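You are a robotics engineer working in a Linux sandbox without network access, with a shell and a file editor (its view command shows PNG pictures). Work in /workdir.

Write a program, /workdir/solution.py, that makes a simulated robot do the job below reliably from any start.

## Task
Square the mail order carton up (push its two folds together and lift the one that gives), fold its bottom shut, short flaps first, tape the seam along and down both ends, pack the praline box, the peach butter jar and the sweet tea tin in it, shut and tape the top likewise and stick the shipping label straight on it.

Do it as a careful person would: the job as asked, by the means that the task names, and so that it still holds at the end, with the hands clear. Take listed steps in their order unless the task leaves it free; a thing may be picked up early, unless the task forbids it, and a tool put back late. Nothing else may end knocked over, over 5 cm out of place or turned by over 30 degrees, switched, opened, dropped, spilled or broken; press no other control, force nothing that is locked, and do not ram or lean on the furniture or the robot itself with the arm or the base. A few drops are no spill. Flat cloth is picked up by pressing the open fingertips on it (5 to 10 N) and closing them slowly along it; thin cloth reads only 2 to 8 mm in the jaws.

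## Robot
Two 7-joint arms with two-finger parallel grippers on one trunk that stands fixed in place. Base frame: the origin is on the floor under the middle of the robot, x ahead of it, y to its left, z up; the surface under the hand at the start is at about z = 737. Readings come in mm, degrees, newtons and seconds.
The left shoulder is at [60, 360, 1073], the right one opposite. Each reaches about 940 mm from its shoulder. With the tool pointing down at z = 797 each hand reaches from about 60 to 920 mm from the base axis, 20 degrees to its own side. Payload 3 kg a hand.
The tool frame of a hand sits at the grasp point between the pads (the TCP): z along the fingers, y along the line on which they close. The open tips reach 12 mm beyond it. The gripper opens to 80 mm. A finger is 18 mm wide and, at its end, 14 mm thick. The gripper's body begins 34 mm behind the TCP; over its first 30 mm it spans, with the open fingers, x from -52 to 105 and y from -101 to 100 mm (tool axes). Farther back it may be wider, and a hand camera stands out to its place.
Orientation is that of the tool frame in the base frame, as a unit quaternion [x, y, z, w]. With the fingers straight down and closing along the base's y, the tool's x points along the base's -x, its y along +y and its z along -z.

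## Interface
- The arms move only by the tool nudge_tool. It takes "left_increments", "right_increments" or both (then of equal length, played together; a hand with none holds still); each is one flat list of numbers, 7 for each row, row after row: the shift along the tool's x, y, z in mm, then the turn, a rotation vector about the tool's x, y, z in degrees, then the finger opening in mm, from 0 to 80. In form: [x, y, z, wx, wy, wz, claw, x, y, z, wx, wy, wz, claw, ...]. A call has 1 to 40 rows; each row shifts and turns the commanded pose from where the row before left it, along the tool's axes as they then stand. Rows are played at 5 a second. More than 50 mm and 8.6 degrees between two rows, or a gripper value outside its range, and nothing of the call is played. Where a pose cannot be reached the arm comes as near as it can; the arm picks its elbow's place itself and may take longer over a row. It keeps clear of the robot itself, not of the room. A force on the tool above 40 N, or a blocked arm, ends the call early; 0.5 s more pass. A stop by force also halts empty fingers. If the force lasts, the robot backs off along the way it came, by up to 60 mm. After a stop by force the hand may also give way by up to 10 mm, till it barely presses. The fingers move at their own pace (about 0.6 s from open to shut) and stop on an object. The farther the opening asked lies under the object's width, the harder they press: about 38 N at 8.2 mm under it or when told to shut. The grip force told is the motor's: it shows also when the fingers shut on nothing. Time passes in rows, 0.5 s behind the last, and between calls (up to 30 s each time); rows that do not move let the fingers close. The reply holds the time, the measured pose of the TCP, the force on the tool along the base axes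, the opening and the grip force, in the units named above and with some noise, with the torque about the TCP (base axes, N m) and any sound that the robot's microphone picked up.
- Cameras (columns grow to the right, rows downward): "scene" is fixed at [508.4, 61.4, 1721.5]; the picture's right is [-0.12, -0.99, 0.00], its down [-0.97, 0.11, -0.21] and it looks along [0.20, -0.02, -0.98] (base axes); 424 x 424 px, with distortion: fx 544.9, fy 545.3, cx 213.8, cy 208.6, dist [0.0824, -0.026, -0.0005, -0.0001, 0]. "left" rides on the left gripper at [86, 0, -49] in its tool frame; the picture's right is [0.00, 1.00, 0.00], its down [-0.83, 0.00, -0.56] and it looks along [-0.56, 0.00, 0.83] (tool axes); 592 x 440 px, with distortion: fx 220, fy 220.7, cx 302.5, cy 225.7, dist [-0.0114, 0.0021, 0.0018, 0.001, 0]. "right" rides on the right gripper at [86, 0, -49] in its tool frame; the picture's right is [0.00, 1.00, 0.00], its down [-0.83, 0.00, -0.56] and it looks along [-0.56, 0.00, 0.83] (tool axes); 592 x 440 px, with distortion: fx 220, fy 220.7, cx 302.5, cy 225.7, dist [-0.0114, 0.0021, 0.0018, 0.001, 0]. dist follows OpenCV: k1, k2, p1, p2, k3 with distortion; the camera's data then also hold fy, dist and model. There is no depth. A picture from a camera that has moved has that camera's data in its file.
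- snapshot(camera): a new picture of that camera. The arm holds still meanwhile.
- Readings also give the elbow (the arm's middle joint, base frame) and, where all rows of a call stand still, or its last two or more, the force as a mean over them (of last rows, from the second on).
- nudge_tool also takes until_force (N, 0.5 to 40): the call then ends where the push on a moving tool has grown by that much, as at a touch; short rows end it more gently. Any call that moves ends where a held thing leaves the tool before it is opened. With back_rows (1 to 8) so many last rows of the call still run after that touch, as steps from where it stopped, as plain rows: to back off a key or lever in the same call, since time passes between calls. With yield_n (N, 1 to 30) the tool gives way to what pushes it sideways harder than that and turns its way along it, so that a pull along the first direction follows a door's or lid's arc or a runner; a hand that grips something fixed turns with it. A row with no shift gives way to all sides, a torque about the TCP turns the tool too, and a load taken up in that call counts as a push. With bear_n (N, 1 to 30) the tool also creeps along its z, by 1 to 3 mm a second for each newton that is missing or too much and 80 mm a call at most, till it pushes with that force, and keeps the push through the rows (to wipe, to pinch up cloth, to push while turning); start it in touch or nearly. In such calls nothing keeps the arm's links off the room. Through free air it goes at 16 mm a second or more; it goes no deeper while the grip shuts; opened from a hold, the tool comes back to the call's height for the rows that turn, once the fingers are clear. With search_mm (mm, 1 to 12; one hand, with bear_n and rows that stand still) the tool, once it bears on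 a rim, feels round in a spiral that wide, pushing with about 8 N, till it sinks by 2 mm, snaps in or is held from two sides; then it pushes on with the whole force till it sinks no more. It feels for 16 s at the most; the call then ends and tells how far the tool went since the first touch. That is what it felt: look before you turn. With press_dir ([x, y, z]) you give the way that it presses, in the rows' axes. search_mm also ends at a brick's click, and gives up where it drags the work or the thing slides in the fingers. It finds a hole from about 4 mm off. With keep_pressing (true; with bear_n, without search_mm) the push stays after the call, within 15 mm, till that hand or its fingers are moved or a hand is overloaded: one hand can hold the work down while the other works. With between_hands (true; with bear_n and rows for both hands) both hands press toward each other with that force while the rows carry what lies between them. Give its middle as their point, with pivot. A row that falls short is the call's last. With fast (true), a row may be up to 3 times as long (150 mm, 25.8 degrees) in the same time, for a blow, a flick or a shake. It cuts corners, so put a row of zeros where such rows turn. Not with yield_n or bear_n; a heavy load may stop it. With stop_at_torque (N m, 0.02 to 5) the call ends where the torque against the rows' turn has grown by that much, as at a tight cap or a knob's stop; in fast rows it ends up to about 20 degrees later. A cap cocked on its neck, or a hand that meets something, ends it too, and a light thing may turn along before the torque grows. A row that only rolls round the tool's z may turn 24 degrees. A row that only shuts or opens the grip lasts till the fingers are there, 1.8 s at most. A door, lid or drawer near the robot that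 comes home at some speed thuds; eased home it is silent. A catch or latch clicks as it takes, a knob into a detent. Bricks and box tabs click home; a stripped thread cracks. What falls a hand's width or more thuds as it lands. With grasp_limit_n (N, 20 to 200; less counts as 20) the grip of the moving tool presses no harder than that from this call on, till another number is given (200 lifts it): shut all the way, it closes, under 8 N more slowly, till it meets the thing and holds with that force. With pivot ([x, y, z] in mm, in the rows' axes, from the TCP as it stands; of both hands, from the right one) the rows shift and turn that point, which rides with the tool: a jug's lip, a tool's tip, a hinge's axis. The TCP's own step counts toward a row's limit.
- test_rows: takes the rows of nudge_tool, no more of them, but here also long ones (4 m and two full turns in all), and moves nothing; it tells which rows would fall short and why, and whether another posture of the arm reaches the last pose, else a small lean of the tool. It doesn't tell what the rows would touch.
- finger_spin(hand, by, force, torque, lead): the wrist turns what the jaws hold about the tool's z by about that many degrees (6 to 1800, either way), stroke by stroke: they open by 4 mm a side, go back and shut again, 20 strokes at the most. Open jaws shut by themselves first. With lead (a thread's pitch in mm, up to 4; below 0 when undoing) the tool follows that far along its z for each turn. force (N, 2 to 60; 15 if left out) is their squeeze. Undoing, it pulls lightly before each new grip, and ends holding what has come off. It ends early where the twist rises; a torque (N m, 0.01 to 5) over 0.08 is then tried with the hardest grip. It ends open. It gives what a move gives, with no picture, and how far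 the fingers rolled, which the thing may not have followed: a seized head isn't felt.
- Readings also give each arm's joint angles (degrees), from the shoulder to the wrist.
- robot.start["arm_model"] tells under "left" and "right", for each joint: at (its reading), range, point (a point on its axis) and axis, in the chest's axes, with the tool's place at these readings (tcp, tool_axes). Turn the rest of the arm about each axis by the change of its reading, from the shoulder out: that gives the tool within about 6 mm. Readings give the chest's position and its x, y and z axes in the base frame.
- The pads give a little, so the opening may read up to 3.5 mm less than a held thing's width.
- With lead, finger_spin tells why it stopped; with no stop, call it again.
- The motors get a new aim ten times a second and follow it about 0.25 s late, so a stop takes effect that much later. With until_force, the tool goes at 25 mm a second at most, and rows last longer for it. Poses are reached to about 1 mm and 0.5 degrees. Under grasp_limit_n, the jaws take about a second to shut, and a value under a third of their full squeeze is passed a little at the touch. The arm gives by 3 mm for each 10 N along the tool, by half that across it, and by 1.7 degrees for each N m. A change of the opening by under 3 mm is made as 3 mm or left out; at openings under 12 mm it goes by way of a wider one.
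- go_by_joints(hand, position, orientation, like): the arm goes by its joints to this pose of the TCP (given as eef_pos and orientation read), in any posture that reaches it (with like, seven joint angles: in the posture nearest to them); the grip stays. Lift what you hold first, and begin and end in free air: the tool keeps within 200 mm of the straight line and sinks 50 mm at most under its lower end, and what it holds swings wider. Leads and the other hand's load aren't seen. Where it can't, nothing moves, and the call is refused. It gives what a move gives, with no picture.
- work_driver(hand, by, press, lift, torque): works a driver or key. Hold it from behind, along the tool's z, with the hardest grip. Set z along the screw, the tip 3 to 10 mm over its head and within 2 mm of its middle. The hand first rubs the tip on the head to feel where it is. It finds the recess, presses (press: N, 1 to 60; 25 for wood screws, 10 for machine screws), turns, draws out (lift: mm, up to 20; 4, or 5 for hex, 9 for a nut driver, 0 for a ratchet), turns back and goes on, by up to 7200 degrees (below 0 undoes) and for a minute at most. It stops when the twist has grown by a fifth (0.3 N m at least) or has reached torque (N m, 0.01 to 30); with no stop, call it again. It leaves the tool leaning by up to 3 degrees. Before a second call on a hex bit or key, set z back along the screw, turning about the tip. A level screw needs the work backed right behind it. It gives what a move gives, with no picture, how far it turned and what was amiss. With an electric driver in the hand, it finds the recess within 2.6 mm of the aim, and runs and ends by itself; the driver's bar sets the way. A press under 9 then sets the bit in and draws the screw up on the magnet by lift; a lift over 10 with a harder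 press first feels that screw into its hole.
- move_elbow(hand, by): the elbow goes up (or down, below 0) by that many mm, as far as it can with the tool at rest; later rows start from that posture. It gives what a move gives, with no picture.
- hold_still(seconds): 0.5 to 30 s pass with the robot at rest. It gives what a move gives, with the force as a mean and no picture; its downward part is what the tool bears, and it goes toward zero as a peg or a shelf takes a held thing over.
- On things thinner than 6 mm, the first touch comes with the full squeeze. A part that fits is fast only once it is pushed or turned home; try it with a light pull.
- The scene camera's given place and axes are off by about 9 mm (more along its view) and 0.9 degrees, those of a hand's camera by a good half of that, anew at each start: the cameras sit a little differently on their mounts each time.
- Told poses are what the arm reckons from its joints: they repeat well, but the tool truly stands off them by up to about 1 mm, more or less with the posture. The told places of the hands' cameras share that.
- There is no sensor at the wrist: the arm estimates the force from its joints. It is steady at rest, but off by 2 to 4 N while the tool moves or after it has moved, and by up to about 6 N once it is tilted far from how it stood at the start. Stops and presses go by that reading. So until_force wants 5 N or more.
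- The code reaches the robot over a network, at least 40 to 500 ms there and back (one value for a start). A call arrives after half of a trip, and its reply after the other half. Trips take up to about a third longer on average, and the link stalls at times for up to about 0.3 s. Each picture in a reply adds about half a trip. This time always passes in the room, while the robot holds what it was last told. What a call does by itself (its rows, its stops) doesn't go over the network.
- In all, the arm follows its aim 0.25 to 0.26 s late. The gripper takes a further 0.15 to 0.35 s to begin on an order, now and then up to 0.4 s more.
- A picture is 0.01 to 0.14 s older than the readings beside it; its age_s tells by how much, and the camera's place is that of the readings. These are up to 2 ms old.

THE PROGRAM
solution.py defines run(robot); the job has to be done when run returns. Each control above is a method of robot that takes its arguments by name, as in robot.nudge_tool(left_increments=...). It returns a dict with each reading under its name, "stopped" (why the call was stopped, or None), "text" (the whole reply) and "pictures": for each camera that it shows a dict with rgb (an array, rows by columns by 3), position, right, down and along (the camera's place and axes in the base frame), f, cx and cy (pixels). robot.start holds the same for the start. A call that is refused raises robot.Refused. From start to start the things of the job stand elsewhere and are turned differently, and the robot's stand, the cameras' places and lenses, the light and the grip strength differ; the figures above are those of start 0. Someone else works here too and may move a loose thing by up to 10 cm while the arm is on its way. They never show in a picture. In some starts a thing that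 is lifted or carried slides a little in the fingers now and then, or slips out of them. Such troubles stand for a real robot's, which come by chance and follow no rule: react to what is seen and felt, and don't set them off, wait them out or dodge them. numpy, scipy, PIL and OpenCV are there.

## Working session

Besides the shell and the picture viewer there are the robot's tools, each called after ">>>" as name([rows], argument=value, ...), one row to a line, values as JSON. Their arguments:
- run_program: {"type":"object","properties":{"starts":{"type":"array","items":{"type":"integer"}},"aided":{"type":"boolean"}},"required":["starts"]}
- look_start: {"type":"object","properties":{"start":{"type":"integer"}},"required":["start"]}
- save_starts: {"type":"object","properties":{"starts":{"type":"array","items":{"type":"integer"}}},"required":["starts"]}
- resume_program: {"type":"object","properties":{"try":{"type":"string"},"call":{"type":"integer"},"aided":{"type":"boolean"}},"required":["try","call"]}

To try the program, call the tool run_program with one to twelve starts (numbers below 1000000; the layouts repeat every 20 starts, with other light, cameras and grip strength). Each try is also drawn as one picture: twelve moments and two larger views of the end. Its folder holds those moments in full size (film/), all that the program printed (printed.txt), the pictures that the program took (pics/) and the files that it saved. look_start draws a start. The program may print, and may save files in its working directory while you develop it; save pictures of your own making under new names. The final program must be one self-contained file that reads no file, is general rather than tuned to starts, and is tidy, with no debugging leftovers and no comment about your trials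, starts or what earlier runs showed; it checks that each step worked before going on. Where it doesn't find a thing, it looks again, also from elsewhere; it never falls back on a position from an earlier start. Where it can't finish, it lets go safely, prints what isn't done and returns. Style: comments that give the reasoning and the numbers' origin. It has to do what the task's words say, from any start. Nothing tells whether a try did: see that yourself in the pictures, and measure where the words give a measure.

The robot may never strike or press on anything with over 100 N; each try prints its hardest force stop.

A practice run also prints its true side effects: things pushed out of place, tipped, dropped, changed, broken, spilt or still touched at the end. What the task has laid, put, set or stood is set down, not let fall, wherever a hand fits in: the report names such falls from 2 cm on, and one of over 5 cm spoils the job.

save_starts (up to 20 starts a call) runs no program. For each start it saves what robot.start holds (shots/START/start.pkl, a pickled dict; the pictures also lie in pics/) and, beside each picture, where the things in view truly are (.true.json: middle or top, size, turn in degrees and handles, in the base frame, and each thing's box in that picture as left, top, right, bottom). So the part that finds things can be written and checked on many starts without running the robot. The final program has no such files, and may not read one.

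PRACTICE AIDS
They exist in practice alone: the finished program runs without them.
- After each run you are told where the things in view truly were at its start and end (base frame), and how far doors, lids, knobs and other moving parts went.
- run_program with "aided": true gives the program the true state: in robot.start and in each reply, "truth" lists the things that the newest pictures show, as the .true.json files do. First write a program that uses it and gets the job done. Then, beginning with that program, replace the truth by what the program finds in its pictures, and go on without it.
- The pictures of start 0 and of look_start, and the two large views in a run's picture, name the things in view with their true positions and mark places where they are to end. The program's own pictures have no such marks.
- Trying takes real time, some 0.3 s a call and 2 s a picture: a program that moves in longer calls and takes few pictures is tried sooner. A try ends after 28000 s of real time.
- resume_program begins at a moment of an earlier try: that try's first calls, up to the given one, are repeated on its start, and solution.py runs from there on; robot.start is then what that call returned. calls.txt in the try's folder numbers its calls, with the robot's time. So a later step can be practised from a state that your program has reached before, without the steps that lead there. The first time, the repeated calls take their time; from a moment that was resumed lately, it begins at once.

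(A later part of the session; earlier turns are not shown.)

View /workdir/tmp/a.png

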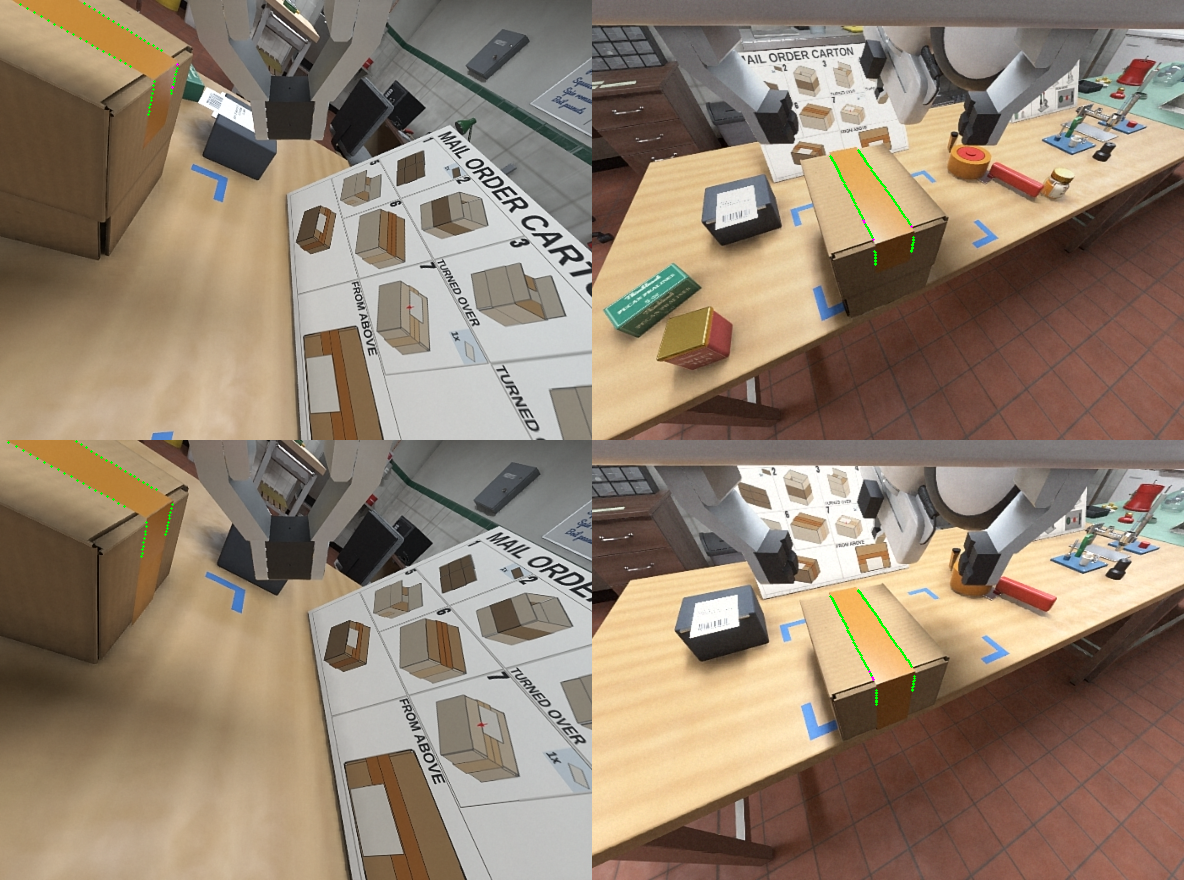

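```bash
cd /workdir && ls prog tools && wc prog/* && cat prog/10_geometry.py prog/20_arms.py
```

```text
prog:
10_geometry.py
20_arms.py
30_vision.py
35_things.py
40_job.py
dev.py

tools:
build.py
dv.py
ed.py
ikx.py
inhand.py
last.sh
lg.sh
mock.py
mock2.py
plan.py
rep.py
sheet.py
tab.py
vis.py
  146   592  4942 prog/10_geometry.py
  185  1136  9388 prog/20_arms.py
  284  1791 13826 prog/30_vision.py
  225  1499 11543 prog/35_things.py
  750  4616 41971 prog/40_job.py
  116   527  7437 prog/dev.py
 1706 10161 89107 total
import functools
import itertools
import re
from collections import namedtuple

import cv2
import numpy as np
from scipy.optimize import least_squares, minimize
from scipy.spatial.transform import Rotation

# ======================================================================================
# Geometry (mm, degrees, newtons; base frame unless said otherwise)
# ======================================================================================

LEFT, RIGHT = 1, -1                     # a hand is named by the sign of its side
BOTH = (LEFT, RIGHT)
NAME = {LEFT: "left", RIGHT: "right"}
UP = np.array([0.0, 0.0, 1.0])


class Trouble(Exception):
    """A step did not work out; the text says what is amiss."""


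class Slipped(Trouble):
    """A held thing has left the fingers."""


def cos(degrees):
    return np.cos(np.radians(degrees))


def sin(degrees):
    return np.sin(np.radians(degrees))


def unit(v):
    return np.asarray(v, float) / np.linalg.norm(v, axis=-1, keepdims=True)


def wrap(angle, period=360):
    """The equivalent angle nearest to zero."""
    return (angle + period / 2) % period - period / 2


def heading(yaw):
    return np.array([cos(yaw), sin(yaw), 0.0])


def turn(axis, degrees):
    return Rotation.from_rotvec(unit(axis) * degrees, degrees=True).as_matrix()


def axes(z, x):
    """The tool orientation with the fingers along z and the camera on the side of x."""
    z = unit(z)
    x = unit(x - z * (x @ z))
    return np.column_stack([x, np.cross(z, x), z])


def steps(start, end, most):
    """Even steps from start to end, both included, none longer than most."""
    return np.linspace(start, end, int(np.ceil(abs(end - start) / most)) + 1)


class Pose(namedtuple("Pose", "p R opening", defaults=[None])):
    """A TCP position and orientation, with the finger opening (None leaves it as it is)."""

    def moved(self, shift):
        return self._replace(p=self.p + shift)

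    def raised(self, height):
        return self.moved(height * UP)

    def backed(self, distance):
        return self.moved(-distance * self.R[:, 2])

    def opened(self, opening):
        return self._replace(opening=opening)

    def turn_to(self, other):
        return Rotation.from_matrix(self.R.T @ other.R).as_rotvec(degrees=True)

    def toward(self, other, fraction):
        turned = Rotation.from_rotvec(fraction * self.turn_to(other), degrees=True).as_matrix()
        return Pose(self.p + fraction * (other.p - self.p), self.R @ turned, self.opening if other.opening is None else other.opening)


class Place:
    """A level frame on the table. Calling it turns local coordinates into a base point."""

    def __init__(self, origin, yaw):
        self.origin, self.yaw = np.array(origin, float), float(yaw)
        self.ex, self.ey = heading(yaw), heading(yaw + 90)
        self.R = np.column_stack([self.ex, self.ey, UP])

    def __call__(self, x, y, z):
        return self.origin + self.R @ [x, y, z]

    def local(self, points):
        return (points - self.origin) @ self.R

    def shifted(self, x, y, yaw=0):
        return Place(self(x, y, 0), self.yaw + yaw)

    def toward(self, other, fraction):
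        return Place(self.origin + fraction * (other.origin - self.origin), self.yaw + fraction * (other.yaw - self.yaw))

    def pose(self, local):
        return Pose(self(*local.p), self.R @ local.R, local.opening)


class Block(namedtuple("Block", "centre R half")):
    """A cuboid: an obstacle for the hands and for the line of sight."""

    def posed(self, origin, R):
        return Block(origin + R @ self.centre, R @ self.R, self.half)

    def gap(self, points):
        """The least distance of the points from the block; negative if one is inside."""
        beyond = abs((points - self.centre) @ self.R) - self.half
        return (np.linalg.norm(np.maximum(beyond, 0), axis=-1) + np.minimum(beyond.max(-1), 0)).min(-1)

    def hides(self, points, eye):
        start, ray = (points - self.centre) @ self.R, (eye - points) @ self.R + 1e-9
        a, b = ((s * (self.half - 0.3) - start) / ray for s in BOTH)    # its own edges stay visible
        return np.maximum(np.minimum(a, b).max(-1), 0) < np.maximum(a, b).min(-1)

    def edges(self):
        corners = np.array(list(itertools.product(BOTH, repeat=3)))
        return [self.centre + np.array(pair) * self.half @ self.R.T
                for pair in itertools.combinations(corners, 2) if np.sum(pair[0] != pair[1]) == 1]

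    def skin(self):
        """Points on its surface, about 12 mm apart."""
        grid = np.array(list(itertools.product(*(steps(-1, 1, 12 / h) for h in self.half))))
        return self.centre + grid[abs(grid).max(1) == 1] * self.half @ self.R.T


def clearance(points, solids):
    return min(solid.gap(points) for solid in solids)


def block(xs, ys, zs):
    low, high = np.sort(np.array([xs, ys, zs], float)).T
    return Block((low + high) / 2, np.eye(3), (high - low) / 2)


# ======================================================================================
# The arms
# ======================================================================================

SHOULDER = np.array([60, 360, 1073])    # the left one
TIP = 12                                # the fingertips reach this far beyond the TCP
FINGER_HALF = 8.75                      # half a finger's width at its tip
CAMERA = np.array([86.0, 0.0, -49.0])   # a hand camera's place in its tool frame ...
CAMERA_SLANT = 34.2                     # ... and the angle between its view and the fingers

# The hand's body in the tool frame: palm, its wider back, wrist, plug, camera and its bracket.
HAND_BODY = np.vstack([part.skin() for part in (
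    block((-21, 21), (-101, 101), (-34, -55)), block((-31, 31), (-101, 101), (-55, -110)),
    block((-48, 48), (-48, 48), (-110, -200)), block((-52, -28), (-18, 18), (-48, -88)),
    block((72, 108), (-20, 20), (-44, -80)), block((28, 72), (-15, 15), (-60, -100)))])


@functools.cache
def finger_points(opening):
    """Points in the two fingers, which thicken from their tips to the palm, in the tool frame."""
    return np.array([(x * (FINGER_HALF + back / 26), side * (opening / 2 + y * (14 + 0.26 * back)), TIP - back)
                     for back in range(47) for side in BOTH for x in steps(-1, 1, 0.5) for y in steps(0, 1, 0.25)])


def hand_points(pose):
    return pose.p + np.vstack([HAND_BODY, finger_points(pose.opening)]) @ pose.R.T


def reach_left(hand, pose):
    """How far the arm is from being stretched. By the arm model the wrist's centre lies 210 mm
    behind the TCP and 88 mm off the tool's axis, and 719 mm from the shoulder at most."""
    arm, z = pose.backed(210).p - SHOULDER * [1, hand, 1], pose.R[:, 2]
    return 719 - np.linalg.norm(arm - 88 * unit(arm - z * (arm @ z)))


def tip_at(point, R, opening=0, edge=0):
    """The pose that brings the fingertips to a point: their middle (edge 0), their edge on the
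    camera's side (1) or their other edge (-1)."""
    return Pose(point - R @ [edge * FINGER_HALF, 0, TIP], R, opening)


def leaning(place, hand, lean, pitch=0, camera=1):
    """Fingers down, the wrist leaning to the hand's own side (lean) and toward the robot
    (pitch); the camera is on the outer side (1) or on the inner one (-1)."""
    side = hand * place.ey
    return turn(place.ey, -pitch) @ axes(-UP * cos(lean) - side * sin(lean), camera * side)


def viewpoint(hand, target, azimuth, slant, distance):
    """The pose from which the hand's camera looks at the target. The azimuth of the camera runs
    from straight ahead (0) over the hand's own side to the robot (180); slant is off vertical."""
    out, tilt = heading(hand * azimuth), slant - CAMERA_SLANT
    R = axes(-UP * cos(tilt) - out * sin(tilt), out)
    return Pose(target + distance * (UP * cos(slant) + out * sin(slant)) - R @ CAMERA, R, 80)


class Arms:
    """Moves the hands through absolute poses, and keeps the newest readings."""

    def __init__(self, robot):
        self.robot, self.reply = robot, robot.start
        self.aim = {hand: self.pose(hand).opened(80) for hand in BOTH}     # the commanded poses
        self.mounts = {hand: np.zeros(6) for hand in BOTH}
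        self.held = {}                  # the width of what each hand holds
        self.heard = ""

    def read(self, hand, reading):
        return np.array(self.reply[f"{NAME[hand]}_{reading}"], float)

    def pose(self, hand):
        return Pose(self.read(hand, "eef_pos"), Rotation.from_quat(self.read(hand, "orientation")).as_matrix(),
                    float(self.read(hand, "grip_width")))

    def lag(self, hand):
        """How far a hand is pushed off its aim: about 1 mm for 1.8 N, and far steadier than the
        force reading."""
        return self.pose(hand).p - self.aim[hand].p

    def call(self, control, **arguments):
        self.reply = getattr(self.robot, control)(**arguments)
        self.heard += str(self.reply.get("heard") or "")
        for hand, width in list(self.held.items()):
            if self.pose(hand).opening < width / 3 or "left the tool" in str(self.reply["stopped"]):
                del self.held[hand]
                self.resync()
                raise Slipped(f"it has slipped out of the {NAME[hand]} hand")

    def resync(self, hands=BOTH):
        """Count further moves from where the hands really are."""
        self.aim = self.aim | {hand: self.pose(hand).opened(self.aim[hand].opening) for hand in hands}

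    def waypoints(self, paths, step, spin):
        """Cut the hands' paths into rows of at most step mm and spin degrees, played in step."""
        paths = {hand: [path] if isinstance(path, Pose) else path for hand, path in paths.items()}
        ways = {hand: [self.aim[hand]] for hand in paths}
        for i in range(max(map(len, paths.values()))):
            legs = {hand: (ways[hand][-1], path[min(i, len(path) - 1)]) for hand, path in paths.items()}
            n = int(max(max(np.linalg.norm(b.p - a.p) / step, np.linalg.norm(a.turn_to(b)) / spin) for a, b in legs.values()) - 1e-6) + 1
            for hand, (a, b) in legs.items():
                ways[hand] += [a.toward(b, (k + 1) / n) for k in range(n)]
        return {hand: way[1:] for hand, way in ways.items()}

    def rows(self, ways):
        return {f"{NAME[hand]}_increments": [float(v) for a, b in itertools.pairwise([self.aim[hand]] + way)
                                             for v in (*((b.p - a.p) @ a.R), *a.turn_to(b), b.opening)]
                for hand, way in ways.items()}

    def move(self, paths, step=40, spin=8, **options):
        """Lead each hand through its pose or list of poses, by at most step mm and spin degrees
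        a row (0.2 s). With until_force, tell whether something was touched."""
        ways, self.heard = self.waypoints(paths, step, spin), ""
        while left_over := max(map(len, ways.values())):
            played = min(left_over, 40)
            rows = self.rows({hand: way[:played] for hand, way in ways.items()})
            aim = self.aim = self.aim | {hand: way[played - 1] for hand, way in ways.items()}
            self.call("nudge_tool", **rows, **options)
            if stopped := self.reply["stopped"]:
                self.resync()                   # a stop drops the commands of both hands
                if "left the tool" not in stopped:
                    if "until_force" in options:
                        return True
                    raise Trouble(stopped)
                # Shut fingers that come off a flap count as having lost it; the move goes on.
                played = max(0, int(re.search(r"\d+", stopped)[0]) - 2)
                ways = {hand: [aim[hand]] * left_over for hand in BOTH} | ways
            for hand in ways:
                if any(key.startswith(f"{NAME[hand]} hand out of reach") for key in self.reply):
                    self.resync([hand])
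                    raise Trouble(f"the {NAME[hand]} hand cannot get there")
            ways = {hand: way[played:] for hand, way in ways.items()}
        return False

    def reaches(self, hand, path):
        answer = self.robot.test_rows(**self.rows(self.waypoints({hand: path}, 1000, 90)))
        return not any("fall short" in key for key in answer)

    def grip(self, hand, force, least, most):
        """Shut the fingers; tells whether they stop on something of the expected width."""
        self.move({hand: [self.aim[hand].opened(0)] * 3}, grasp_limit_n=force)
        if least < self.pose(hand).opening < most:
            self.held[hand] = self.pose(hand).opening
        return hand in self.held

    def release(self, hand, opening):
        self.held.pop(hand, None)
        self.move({hand: [self.aim[hand].opened(opening)] * 3})

    def press(self, hand, touching, depth):
        """Bear down on what lies about at this pose, so that the arm gives by depth."""
        self.move({hand: touching.raised(-depth / 2)}, 3)
        self.move({hand: self.aim[hand].raised(self.lag(hand)[2] - depth)}, 3)

    def wait(self, seconds):
        self.call("hold_still", seconds=seconds)

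    def settle(self, hands):
        """Let free hands come to rest, so that pictures are sharp and aims are true."""
        self.wait(0.5)
        self.resync(hands)

    def mend_posture(self, hand):
        """The elbow wanders off over many moves until joints meet their limits; bring it back."""
        joints = self.read(hand, "joint angles")
        if abs(joints[2] - 5) > 25:
            aim, like = self.aim[hand], [10, 20, 5, 100, -10, 60, joints[6]]
            try:
                self.call("go_by_joints", hand=NAME[hand], position=aim.p.tolist(), like=[float(q) for q in like],
                          orientation=Rotation.from_matrix(aim.R).as_quat().tolist())
            except self.robot.Refused:
                pass

    def picture(self, hand):
        picture = self.robot.snapshot(camera=NAME[hand])["pictures"][NAME[hand]]
        return View(picture, hand, self.pose(hand), self.mounts[hand])

    def look(self, paths):
        """Bring free hands to their viewpoints and take a picture with each."""
        if any(paths.values()):
            self.move(paths, 48, 8.4)
            for hand in paths:
                self.mend_posture(hand)
        self.settle(paths)
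        return [self.picture(hand) for hand in paths]
```

```bash
cd /workdir && cat prog/30_vision.py prog/35_things.py
```

```text
# ======================================================================================
# Pictures: camera model, self-calibration, and how well a picture supports an outline
# ======================================================================================

MOVED_BY = 112                          # others may move a thing by 100 mm; a little is added


def hull_corners(xs, ys, zs):
    return np.array(list(itertools.product(xs, ys, zs)), float)


class View:
    """One picture of a hand camera, with the hand's own fingers masked out."""

    def __init__(self, picture, hand, tool, mount):
        self.rgb, self.hand, self.tool = np.ascontiguousarray(picture["rgb"], np.uint8), hand, tool
        self.told_position = np.array(picture["position"], float)
        self.told_axes = np.column_stack([picture[k] for k in ("right", "down", "along")])
        self.focal = np.array([picture["f"], picture.get("fy", picture["f"])])
        self.middle = np.array([picture["cx"], picture["cy"]])
        self.dist = picture.get("dist", np.zeros(5))
        self.set_mount(mount)
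        self.prepare()

    def set_mount(self, mount):
        """mount: the camera's true offset from its told pose, a shift and a turn in its axes."""
        self.position = self.told_position + self.told_axes @ mount[:3]
        self.axes = self.told_axes @ Rotation.from_rotvec(mount[3:], degrees=True).as_matrix()

    def pixels(self, points):
        d = (points - self.position) @ self.axes
        depth = np.maximum(d[..., 2], 1e-3)
        x, y = np.clip(d[..., 0] / depth, -2.5, 2.5), np.clip(d[..., 1] / depth, -2.5, 2.5)
        k1, k2, p1, p2, k3 = self.dist
        r = x * x + y * y
        bent = [x * k + 2 * p1 * x * y + p2 * (r + 2 * x * x),
                y * k + p1 * (r + 2 * y * y) + 2 * p2 * x * y]
        return np.stack(bent, -1) * self.focal + self.middle

    def prepare(self):
        """Make the mask of free pixels and the edge fields.

        An edge field holds the gradient's direction as a doubled angle, with a length that
        saturates at 1. An outline then scores about 1 on a true edge of either polarity,
        however faint, and about 0 on clutter. The wide field serves to search, the narrow
        one to refine."""
        self.free = np.ones(self.rgb.shape[:2], np.float32)
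        half = self.tool.opening / 2
        parts = [hull_corners((-22, 22), (-70, 70), (-34, -32))]
        for s in BOTH:
            parts.append(np.vstack([hull_corners((-11, 11), (s * (half - 2), s * (half + 17)), [14]),
                                    hull_corners((-13, 13), (s * (half - 2), s * (half + 29)), [-30])]))
        for part in parts:
            outline = np.int32(self.pixels(self.tool.p + part @ self.tool.R.T))
            cv2.fillConvexPoly(self.free, cv2.convexHull(outline), 0)
        # Card and table differ more in hue than in brightness, so colour counts double.
        lab = cv2.cvtColor(self.rgb.astype(np.float32) / 255, cv2.COLOR_RGB2Lab) * np.float32([1, 2, 2])
        lab = cv2.GaussianBlur(lab, (0, 0), 0.8)
        gx, gy = (cv2.Scharr(lab, -1, i, 1 - i, scale=1 / 32) for i in (1, 0))
        doubled = np.dstack([(gy * gy - gx * gx).sum(2), -(2 * gx * gy).sum(2)]) * self.free[..., None]
        energy = (gx * gx + gy * gy).sum(2)
        grain = 1.0 + 3 * np.percentile(energy, 25)
        self.wide = cv2.GaussianBlur(doubled / (energy + grain)[..., None], (0, 0), 1.0)
        self.narrow = doubled / (cv2.dilate(energy, np.ones((3, 3))) + grain)[..., None]

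    def sample(self, image, points):
        """The image's values where these points show; zero outside the picture."""
        return self.sample_pixels(image, self.pixels(points))

    @staticmethod
    def sample_pixels(image, uv):
        rows = np.float32(uv).reshape(-1, uv.shape[-2], 2)
        return cv2.remap(image, rows, None, cv2.INTER_LINEAR).reshape(uv.shape[:-1] + image.shape[2:])

    def support(self, points, tangents, narrow=False):
        """How much the picture shows an edge along each tangent at each point (-1 to 1)."""
        uv = self.pixels(points)
        du, dv = np.moveaxis(self.pixels(points + tangents) - uv, -1, 0)
        field = self.sample_pixels(self.narrow if narrow else self.wide, uv)
        return (field[..., 0] * (du * du - dv * dv) + field[..., 1] * 2 * du * dv) / (du * du + dv * dv + 1e-9)

    def sees(self, points, blocks=()):
        """Which points lie in the picture, hidden neither by the fingers nor by the blocks."""
        seen = self.sample(self.free, points) > 0.99
        for solid in blocks:
            seen &= ~solid.hides(points, self.position)
        return seen

    def tint(self, colour):
        """The mask of the pixels that have this colour."""
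        hue, saturation, value = cv2.split(cv2.cvtColor(self.rgb.astype(np.float32) / 255, cv2.COLOR_RGB2HSV))
        return np.float32(colour(hue, saturation, value)) * self.free


# Colours by hue (degrees), saturation and value. Table and card lie near hue 33.
def green(h, s, v):
    return (h > 110) & (h < 190) & (s > 0.15)


def red(h, s, v):
    return (abs(wrap(h)) < 14) & (s > 0.3)


def gold(h, s, v):
    return (h > 41) & (h < 70) & (s > 0.4)


def grey(h, s, v):
    return s < 0.2


def wood(h, s, v):
    return (h > 22) & (h < 48) & (s > 0.15) & (v > 0.4)


def table_grid(xs, ys, z):
    x, y = np.meshgrid(xs, ys)
    return np.stack([x, y, np.full_like(x, z)], -1)


def landmarks(view, table_z):
    """SIFT points of the picture laid flat on the table, where level things look the same
    from every side. Gives their rays (camera axes), descriptors, angles and sizes."""
    span = np.arange(-450, 450, 1.25)
    grid = table_grid(700 + span, 0.6 * view.position[1] + span, table_z)
    flat = cv2.cvtColor(view.sample(view.rgb, grid), cv2.COLOR_RGB2GRAY)
    mask = np.uint8(view.sample(cv2.erode(view.free, np.ones((15, 15)), borderValue=0), grid))
    keys, descriptors = cv2.SIFT_create(contrastThreshold=0.02, enable_precise_upscale=True).detectAndCompute(flat, mask)
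    if len(keys) < 2:
        return None
    points = grid[0, 0] + 1.25 * np.array([[*k.pt, 0] for k in keys])
    return (unit((points - view.position) @ view.axes), descriptors,
            np.array([k.angle for k in keys]), np.array([k.size for k in keys]))


def ray_miss(a, b, rays_a, rays_b):
    """By how many pixels paired rays of two views miss each other, and how far out they pass."""
    da, db, base = rays_a @ a.axes.T, rays_b @ b.axes.T, b.position - a.position
    normal = np.cross(da, db)
    square = (normal * normal).sum(1) + 1e-12
    far_a, far_b = ((np.cross(base, d) * normal).sum(1) / square for d in (db, da))
    return a.focal[0] * (normal @ base) / np.sqrt(square) / np.hypot(far_a, far_b), np.minimum(far_a, far_b)


def calibrate(views, table_z):
    """Find how the hand cameras really sit on their mounts (they are off by about 5 mm and
    0.5 degrees): so that the rays to the same landmark meet. Gives the mounts, or None."""
    spread = np.tile([5, 5, 5, 0.5, 0.5, 0.5], 2)
    marked = [(view, marks) for view in views if (marks := landmarks(view, table_z))]
    pairs = []
    for (a, (rays_a, keys_a, angles_a, sizes)), (b, (rays_b, keys_b, angles_b, _)) in itertools.combinations(marked, 2):
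        matches = [(m.queryIdx, m.trainIdx) for m, second in cv2.BFMatcher().knnMatch(keys_a, keys_b, k=2)
                   if m.distance < 0.8 * second.distance]
        i, j = np.array(matches, int).reshape(-1, 2).T
        miss, distance = ray_miss(a, b, rays_a[i], rays_b[j])
        good = (abs(miss) < 12) & (distance > 120) & (abs(wrap(angles_a[i] - angles_b[j])) < 25)
        pairs.append((a, b, rays_a[i[good]], rays_b[j[good]], 1 / np.hypot(1, sizes[i[good]] / 6)))

    def misses(x):
        for view in views:
            view.set_mount(x[:6] if view.hand == LEFT else x[6:])
        return np.concatenate([0.2 * x / spread] + [ray_miss(*pair)[0] * weight for *pair, weight in pairs])

    x = np.zeros(12)
    for pixels in (3, 1, 0.3):
        x = least_squares(misses, x, loss="cauchy", f_scale=pixels, x_scale=spread).x
    agreeing = np.sum(abs(misses(x)) < 0.6)
    for view in views:
        view.prepare()
    return {LEFT: x[:6], RIGHT: x[6:]} if agreeing > 120 else None


class Figure(namedtuple("Figure", "points tangents blocks")):
    """Points along the edges of a thing, the edges' directions, and the blocks that hide them."""

    def posed(self, origin, R):
        return Figure(origin + self.points @ R.T, self.tangents @ R.T, [b.posed(origin, R) for b in self.blocks])


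def figure(lines, blocks=(), spacing=4):
    points, tangents = [], []
    for line in lines:
        for a, b in itertools.pairwise(np.array(line, float)):
            n = max(1, round(np.linalg.norm(b - a) / spacing))
            points += [a + (i + 0.5) / n * (b - a) for i in range(n)]
            tangents += [unit(b - a)] * n
    return Figure(np.array(points), np.array(tangents), list(blocks))


def joined(parts):
    points, tangents, blocks = zip(*parts)
    return Figure(np.vstack(points), np.vstack(tangents), sum(blocks, []))


def rectangle(x0, x1, y0, y1, z):
    return [(x0, y0, z), (x1, y0, z), (x1, y1, z), (x0, y1, z), (x0, y0, z)]


def circle(x, y, z, radius):
    return [(x + radius * cos(a), y + radius * sin(a), z) for a in steps(0, 360, 250 / radius)]


def refine(views, model, start, stride):
    """Adjust the parameters of model(parameters) -> Figure until its edges lie on those of
    the pictures. Gives the parameters and the edges' mean support."""
    x = np.array(start, float)
    for narrow, scale in ((False, 1.0), (True, 0.4)):
        points, _, blocks = model(x)
        seen = [view.sees(points, blocks) for view in views]
        count = sum(map(np.sum, seen)) + 5

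        def cost(parameters):
            p, t, _ = model(parameters)
            return -sum(view.support(p, t, narrow) @ s for view, s in zip(views, seen)) / count

        simplex = np.vstack([x, x + scale * np.diag(stride)])
        fit = minimize(cost, x, method="Nelder-Mead", options=dict(initial_simplex=simplex, xatol=0.05, fatol=1))
        x = fit.x
    return x, -fit.fun


class Shape:
    """The look of a rigid thing that rests on the table, in its own frame.

    outline: polylines of its top, about at one height; whole: the figure with all its edges;
    tints: (colour, points) for points that show in that colour from most sides."""

    def __init__(self, outline, yaws, tints=(), whole=None):
        self.top, self.whole = figure(outline, spacing=2.5), whole or figure(outline)
        self.yaws, self.tints = yaws, tints

    def search(self, views, table_z, near):
        """Correlate the outline, at every turn, with the pictures' edges laid onto the plane of
        the top (only edges at that height agree between views), and likewise the colours."""
        cell = 2.5
        if near is None:
            xs, ys, allowed = np.arange(440, 1080, cell), np.arange(-780, 700, cell), True
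        else:
            span = MOVED_BY + np.linalg.norm(self.top.points[:, :2], axis=1).max()
            xs, ys = (middle + np.arange(-span, span, cell) for middle in near.origin[:2])
            allowed = np.hypot(xs - near.origin[0], ys[:, None] - near.origin[1]) < MOVED_BY

        def mean_over_views(z, read):
            grid = table_grid(xs, ys, table_z + z)
            weights = [view.sample(view.free, grid) * np.minimum(1, (400 / np.linalg.norm(grid - view.position, axis=2)) ** 4)
                       for view in views]
            return np.float32(sum(read(view, grid) * w for view, w in zip(views, weights)) / (sum(weights) + 0.1 * len(views)))

        def correlate(image, points, weights):
            reach = int(abs(points[:, :2]).max() / cell) + 1
            kernel = np.zeros((2 * reach + 1, 2 * reach + 1), np.float32)
            column, row = np.int32(np.round(points[:, :2] / cell) + reach).T
            np.add.at(kernel, (row, column), weights / len(points))
            return cv2.filter2D(image, -1, kernel, borderType=cv2.BORDER_CONSTANT)

        ways = np.array([heading(a) for a in (0, 45, 90, 135)])[:, None, None]
        along = mean_over_views(np.median(self.top.points[:, 2]), lambda view, grid: view.support(grid, ways))
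        tints = [(mean_over_views(points[0][2], lambda view, grid: view.sample(view.tint(colour), grid)), np.array(points))
                 for colour, points in self.tints]
        found = []
        for yaw in self.yaws:
            R = turn(UP, yaw)
            points, (tx, ty, _) = self.top.points @ R.T, R @ self.top.tangents.T
            score = (correlate(along[0] - along[2], points, tx * tx - ty * ty)
                     + correlate(along[1] - along[3], points, 2 * tx * ty)) / 2
            for image, spots in tints:
                score += 0.5 * correlate(image, spots @ R.T, 1 / len(tints))
            row, column = np.unravel_index((score * allowed).argmax(), score.shape)
            found.append((score[row, column], xs[column], ys[row], yaw))
        return max(found)[1:]

    def find(self, views, table_z, near=None, free_height=False):
        """Where the thing is, on the whole table or near its last place, and how well it matches."""
        def place(x):
            return Place([x[0], x[1], x[3] if free_height else table_z], x[2])

        starts = [self.search(views, table_z, near)] + ([(*near.origin[:2], near.yaw)] if near else [])
        x, support = max((refine(views, lambda x: self.whole.posed(place(x).origin, place(x).R),
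                                 [*start, table_z][:3 + free_height], [2, 2, 1.5, 3][:3 + free_height])
                          for start in starts), key=lambda fit: fit[1])
        return place(x), support


# ======================================================================================
# The things of the job (sizes as measured in calibrated pictures)
# ======================================================================================

def patch(x0, x1, y0, y1, z):
    return table_grid(steps(x0, x1, 5), steps(y0, y1, 5), z).reshape(-1, 3)


def standing(length, width, height):
    return block((-length / 2, length / 2), (-width / 2, width / 2), (0, height))


class Thing:
    """Something on the table: how it looks, the room it takes, and where it was last seen."""

    def __init__(self, name, shape, bodies, least_support):
        self.name, self.shape, self.bodies, self.least_support = name, shape, bodies, least_support
        self.size = 2 * bodies[0].half
        self.place = None

    def solids(self, place=None):
        place = place or self.place
        return [body.posed(place.origin, place.R) for body in self.bodies]


def praline_box():
    body = standing(95, 50, 40)
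    shape = Shape([rectangle(-47.5, 47.5, -25, 25, 40)], np.arange(0, 180, 4.5),
                  [(green, patch(-40, 40, -18, 18, 35))], figure(body.edges(), [body]))
    return Thing("praline box", shape, [body], 0.35)


def tea_tin():
    can, lid = standing(47.2, 47.2, 58), block((-24.7, 24.7), (-24.7, 24.7), (58, 65))
    shape = Shape([rectangle(-24.7, 24.7, -24.7, 24.7, 65)], np.arange(0, 90, 4.5),
                  [(red, patch(-20, 20, -20, 20, 15)), (gold, patch(-20, 20, -20, 20, 65))],
                  figure(can.edges() + lid.edges(), [can, lid]))
    return Thing("sweet tea tin", shape, [standing(51, 51, 67)], 0.3)


def butter_jar():
    shape = Shape([circle(0, 0, 65, 21.5)], [0], [(gold, patch(-14, 14, -14, 14, 65))])
    return Thing("peach butter jar", shape, [standing(50, 50, 66)], 0.4)


def tape_gun():
    """It lies on its side: x runs from the handle over the roll to the roller."""
    shape = Shape([circle(37.3, 9.1, 53.6, 53.8), circle(37.3, 9.1, 53.6, 37.5), circle(142.3, -50.8, 54.8, 11.8),
                   rectangle(-150, -24, -27, -7, 45)], np.arange(-90, 91, 2),
                  [(red, patch(-145, -30, -24, -10, 40)), (red, patch(15, 60, -14, 32, 53))])
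    return Thing("tape gun", shape, [block((-17, 91), (-45, 63), (0, 58)), block((-153, -17), (-28, -6), (0, 47)),
                                     block((91, 155), (-63, -20), (0, 58))], 0.4)


def label_on_feeder():
    """x runs along the label, from its free end into the feeder."""
    shape = Shape([rectangle(-52, 52, -34, 34, 75), [(-20, -59, 74), (87, -59, 74), (87, 59, 74), (-20, 59, 74)]],
                  np.arange(-75, 76, 3), [(grey, patch(-45, 45, -28, 28, 75))])
    return Thing("shipping label", shape, [block((-29, 90), (-60, 60), (0, 75)), block((-53, -29), (-34, 34), (66, 76))], 0.4)


# The flat carton: x runs along its folds, away from the robot. The slots between its flaps are
# its clearest marks and count twice.
FLAT_CARTON = Shape([[(-120, 170, 8), (120, 170, 8), (120, 30, 13), (120, -170, 11),
                      (-120, -170, 11), (-120, 30, 13), (-120, 170, 8)]]
                    + 2 * [[(s * 52, y, 12), (s * 120, y, 12)] for s in BOTH for y in (28, 32)], np.arange(-45, 46))

# The table's front edge: wood behind it, none before it.
TABLE_EDGE = Shape([[(0, -300, 0), (0, 300, 0)]], np.arange(-16, 16.1, 0.8),
                   [(wood, patch(8, 18, -300, 300, 0)), (lambda *hsv: ~wood(*hsv), patch(-25, -15, -300, 300, 0))])


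# ======================================================================================
# The opened carton. Standing, its x runs along the seam, away from the robot.
# ======================================================================================

HALF_LENGTH, HALF_WIDTH = 102, 71.7     # from its middle to the middle of the board
SKIN = 1.75                             # half the board's thickness
FLAP = 70
BOTTOM_UP, UPRIGHT = 172, 103           # height of the long flaps' hinges in the two stances
NEAR, FAR = "near", "far"               # the short flaps; the long ones are LEFT and RIGHT
FLAPS = (NEAR, FAR, LEFT, RIGHT)        # their angles: 0 upright, 90 shut, below 0 spread
SPREAD = (-55, 0, -66, -66)             # how they rest while the carton is packed


@functools.cache
def board(half_width, height, hinged):
    """A panel that stands on its y axis and faces x; a flap shows no edge at its hinge."""
    rim = [(-half_width, 0), (-half_width, height), (half_width, height), (half_width, 0)]
    lines = [[(x, y, z) for y, z in rim + ([] if hinged else rim[:1])] for x in (-SKIN, SKIN)]
    return figure(lines, [block((-SKIN, SKIN), (-half_width, half_width), (0, height))], 7)


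def carton_parts(hinge, corner, angles=None):
    """The figures of the four walls and, with angles, of the four upper flaps, about the
    carton's middle. corner is the angle between its walls: 90 when it is square."""
    across = HALF_WIDTH * heading(corner)
    sides = [(s * HALF_LENGTH * heading(0), corner - 90 * s, HALF_WIDTH, hinge - 2 * SKIN) for s in (-1, 1)]
    sides += [(s * across, 90 * s, HALF_LENGTH, hinge) for s in BOTH]
    walls, flaps = [], []
    for i, (middle, facing, half_width, height) in enumerate(sides):
        R = Place(middle, facing).R
        walls.append(board(half_width + SKIN, hinge if angles is None else height, False).posed(middle, R))
        if angles is not None:
            c, s = cos(angles[i]), sin(angles[i])
            flaps.append(board(half_width - 3, FLAP, True).posed(middle + height * UP, R @ [[c, 0, -s], [0, 1, 0], [s, 0, c]]))
    return walls + flaps


class Flap:
    """Where the fingers have to be to work a flap."""

    def __init__(self, hinge, out):
        self.hinge, self.out = hinge, out

    def along(self, angle):
        return UP * cos(angle) - self.out * sin(angle)

    def face(self, angle):
        return self.out * cos(angle) + UP * sin(angle)

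    def point(self, angle, radius, off=0):
        return self.hinge + radius * self.along(angle) + off * self.face(angle)

    def by_edge(self, angle):
        """The point for fingertips that steer the flap by pressing on its free edge. That pins
        the light carton to the table; 5 mm of overlap make about 10 N."""
        return self.point(angle, FLAP - np.interp(angle, [20, 60], [5, 0]), SKIN)

    def from_outside(self, angle, R):
        """The pose of shut fingers that lie against the outer face, 17 mm in from the edge."""
        along, face, fingers = self.along(angle), self.face(angle), (finger_points(0) - TIP * UP) @ R.T
        depth = (fingers @ face)[fingers @ along <= 17].min()
        return tip_at(self.point(angle, FLAP - 17, SKIN - depth), R)

    def from_inside(self, angle, down, behind):
        """The point for a finger's leading edge against the inner face, 14 mm past the flap's
        edge. down: the finger's direction; behind: from its leading to its trailing edge."""
        edge, inward = self.point(angle, FLAP, -SKIN), -self.face(angle)
        point = edge + 14 * (down if inward @ down > 0 else -self.along(angle))
        return point + inward * max(0, -inward @ (point + behind - edge))


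class Carton(Place):
    """The standing carton as last seen."""

    def __init__(self, place, hinge, angles=(0, 0, 0, 0), corner=90):
        super().__init__(place.origin, place.yaw)
        self.hinge, self.corner, self.angles = hinge, corner, dict(zip(FLAPS, angles))
        self.top = hinge + SKIN

    def figure(self):
        return joined(carton_parts(self.hinge, self.corner, list(self.angles.values()))).posed(self.origin, self.R)

    def flap(self, which, aside=0):
        """A flap, to be worked so far aside of its middle (along the carton's x or y)."""
        if which in BOTH:
            return Flap(self(aside, which * HALF_WIDTH, self.hinge), which * self.ey)
        s = 1 if which == FAR else -1
        return Flap(self(s * HALF_LENGTH, aside, self.hinge - 2 * SKIN), s * self.ex)

    def fitted(self, views, reach, leeway):
        """The carton as the views show it, sought up to reach mm and, for its flaps, leeway
        degrees from this one, and the support of that fit. Given the carton's place each flap's
        angle can be sought by itself, so a plain grid search is affordable."""
        shifts, yaws = steps(-reach, reach, 4), steps(-reach / 3, reach / 3, 2)
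        offsets = np.array([(x, y, 0) for x in shifts for y in shifts])
        angles = [self.angles[which] for which in FLAPS]
        parts = carton_parts(self.hinge, self.corner, angles)

        def votes(part, others):
            """The support for a part at every yaw and offset."""
            points, _, blocks = joined([part, *others]).posed(self.origin, self.R)
            total = np.zeros((len(yaws), len(offsets)))
            for view in views:
                seen = np.flatnonzero(view.sees(points[:len(part.points)], blocks))[::2]
                for i, yaw in enumerate(yaws if len(seen) else ()):
                    R = turn(UP, self.yaw + yaw)
                    total[i] += (view.support(self.origin + offsets[:, None] + part.points[seen] @ R.T,
                                              part.tangents[seen] @ R.T) - 0.1).sum(1)
            return total

        swings = steps(-leeway, leeway, 4)
        swung = [carton_parts(self.hinge, self.corner, np.add(angles, swing)) for swing in swings]
        flaps = np.array([[votes(other[i], parts[:i] + parts[i + 1:]) for other in swung] for i in range(4, 8)])
        total = votes(joined(parts[:4]), parts[4:]) + flaps.max(1).sum(0)
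        i, j = np.unravel_index(total.argmax(), total.shape)
        start = [*(self.origin + offsets[j])[:2], self.yaw + yaws[i], self.corner, *(angles + swings[flaps[:, :, i, j].argmax(1)])]

        def carton(x):
            return Carton(Place([x[0], x[1], self.origin[2]], x[2]), self.hinge, x[4:], x[3])

        x, support = refine(views, lambda x: carton(x).figure(), start, [2, 2, 1, 2, 3, 3, 3, 3])
        return carton(x), support


class Tube(Place):
    """The carton lying on a long wall (about the origin), its open ends along x. angle is how
    far its short walls have risen: they lean to the right below 90."""

    def __init__(self, place, angle):
        super().__init__(place.origin, place.yaw)
        self.angle = angle

    def figure(self):
        middle = self(-120.5, -HALF_WIDTH * cos(self.angle), SKIN + HALF_WIDTH * sin(self.angle))
        return joined(carton_parts(241, 180 - self.angle)).posed(middle, np.column_stack([self.ey, UP, self.ex]))

    def fitted(self, views):
        """The tube as the views show it, and the support of that fit."""
        offsets = np.array([(x, y, 0) for x in steps(-24, 24, 4) for y in steps(-24, 24, 4)])
        found = []
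        for yaw, angle in itertools.product(steps(-8, 8, 2), steps(max(6, self.angle - 24), self.angle + 24, 2)):
            points, tangents, blocks = Tube(self.shifted(0, 0, yaw), angle).figure()
            seen = [np.flatnonzero(view.sees(points, blocks))[::2] for view in views]
            votes = sum((view.support(offsets[:, None] + points[s], tangents[s]) - 0.1).sum(1) for view, s in zip(views, seen))
            found.append((votes.max(), *(self.origin + offsets[votes.argmax()])[:2], self.yaw + yaw, angle))

        def tube(x):
            return Tube(Place([x[0], x[1], self.origin[2]], x[2]), x[3])

        x, support = refine(views, lambda x: tube(x).figure(), max(found)[1:], [2, 2, 1, 1.5])
        return tube(x), support
```

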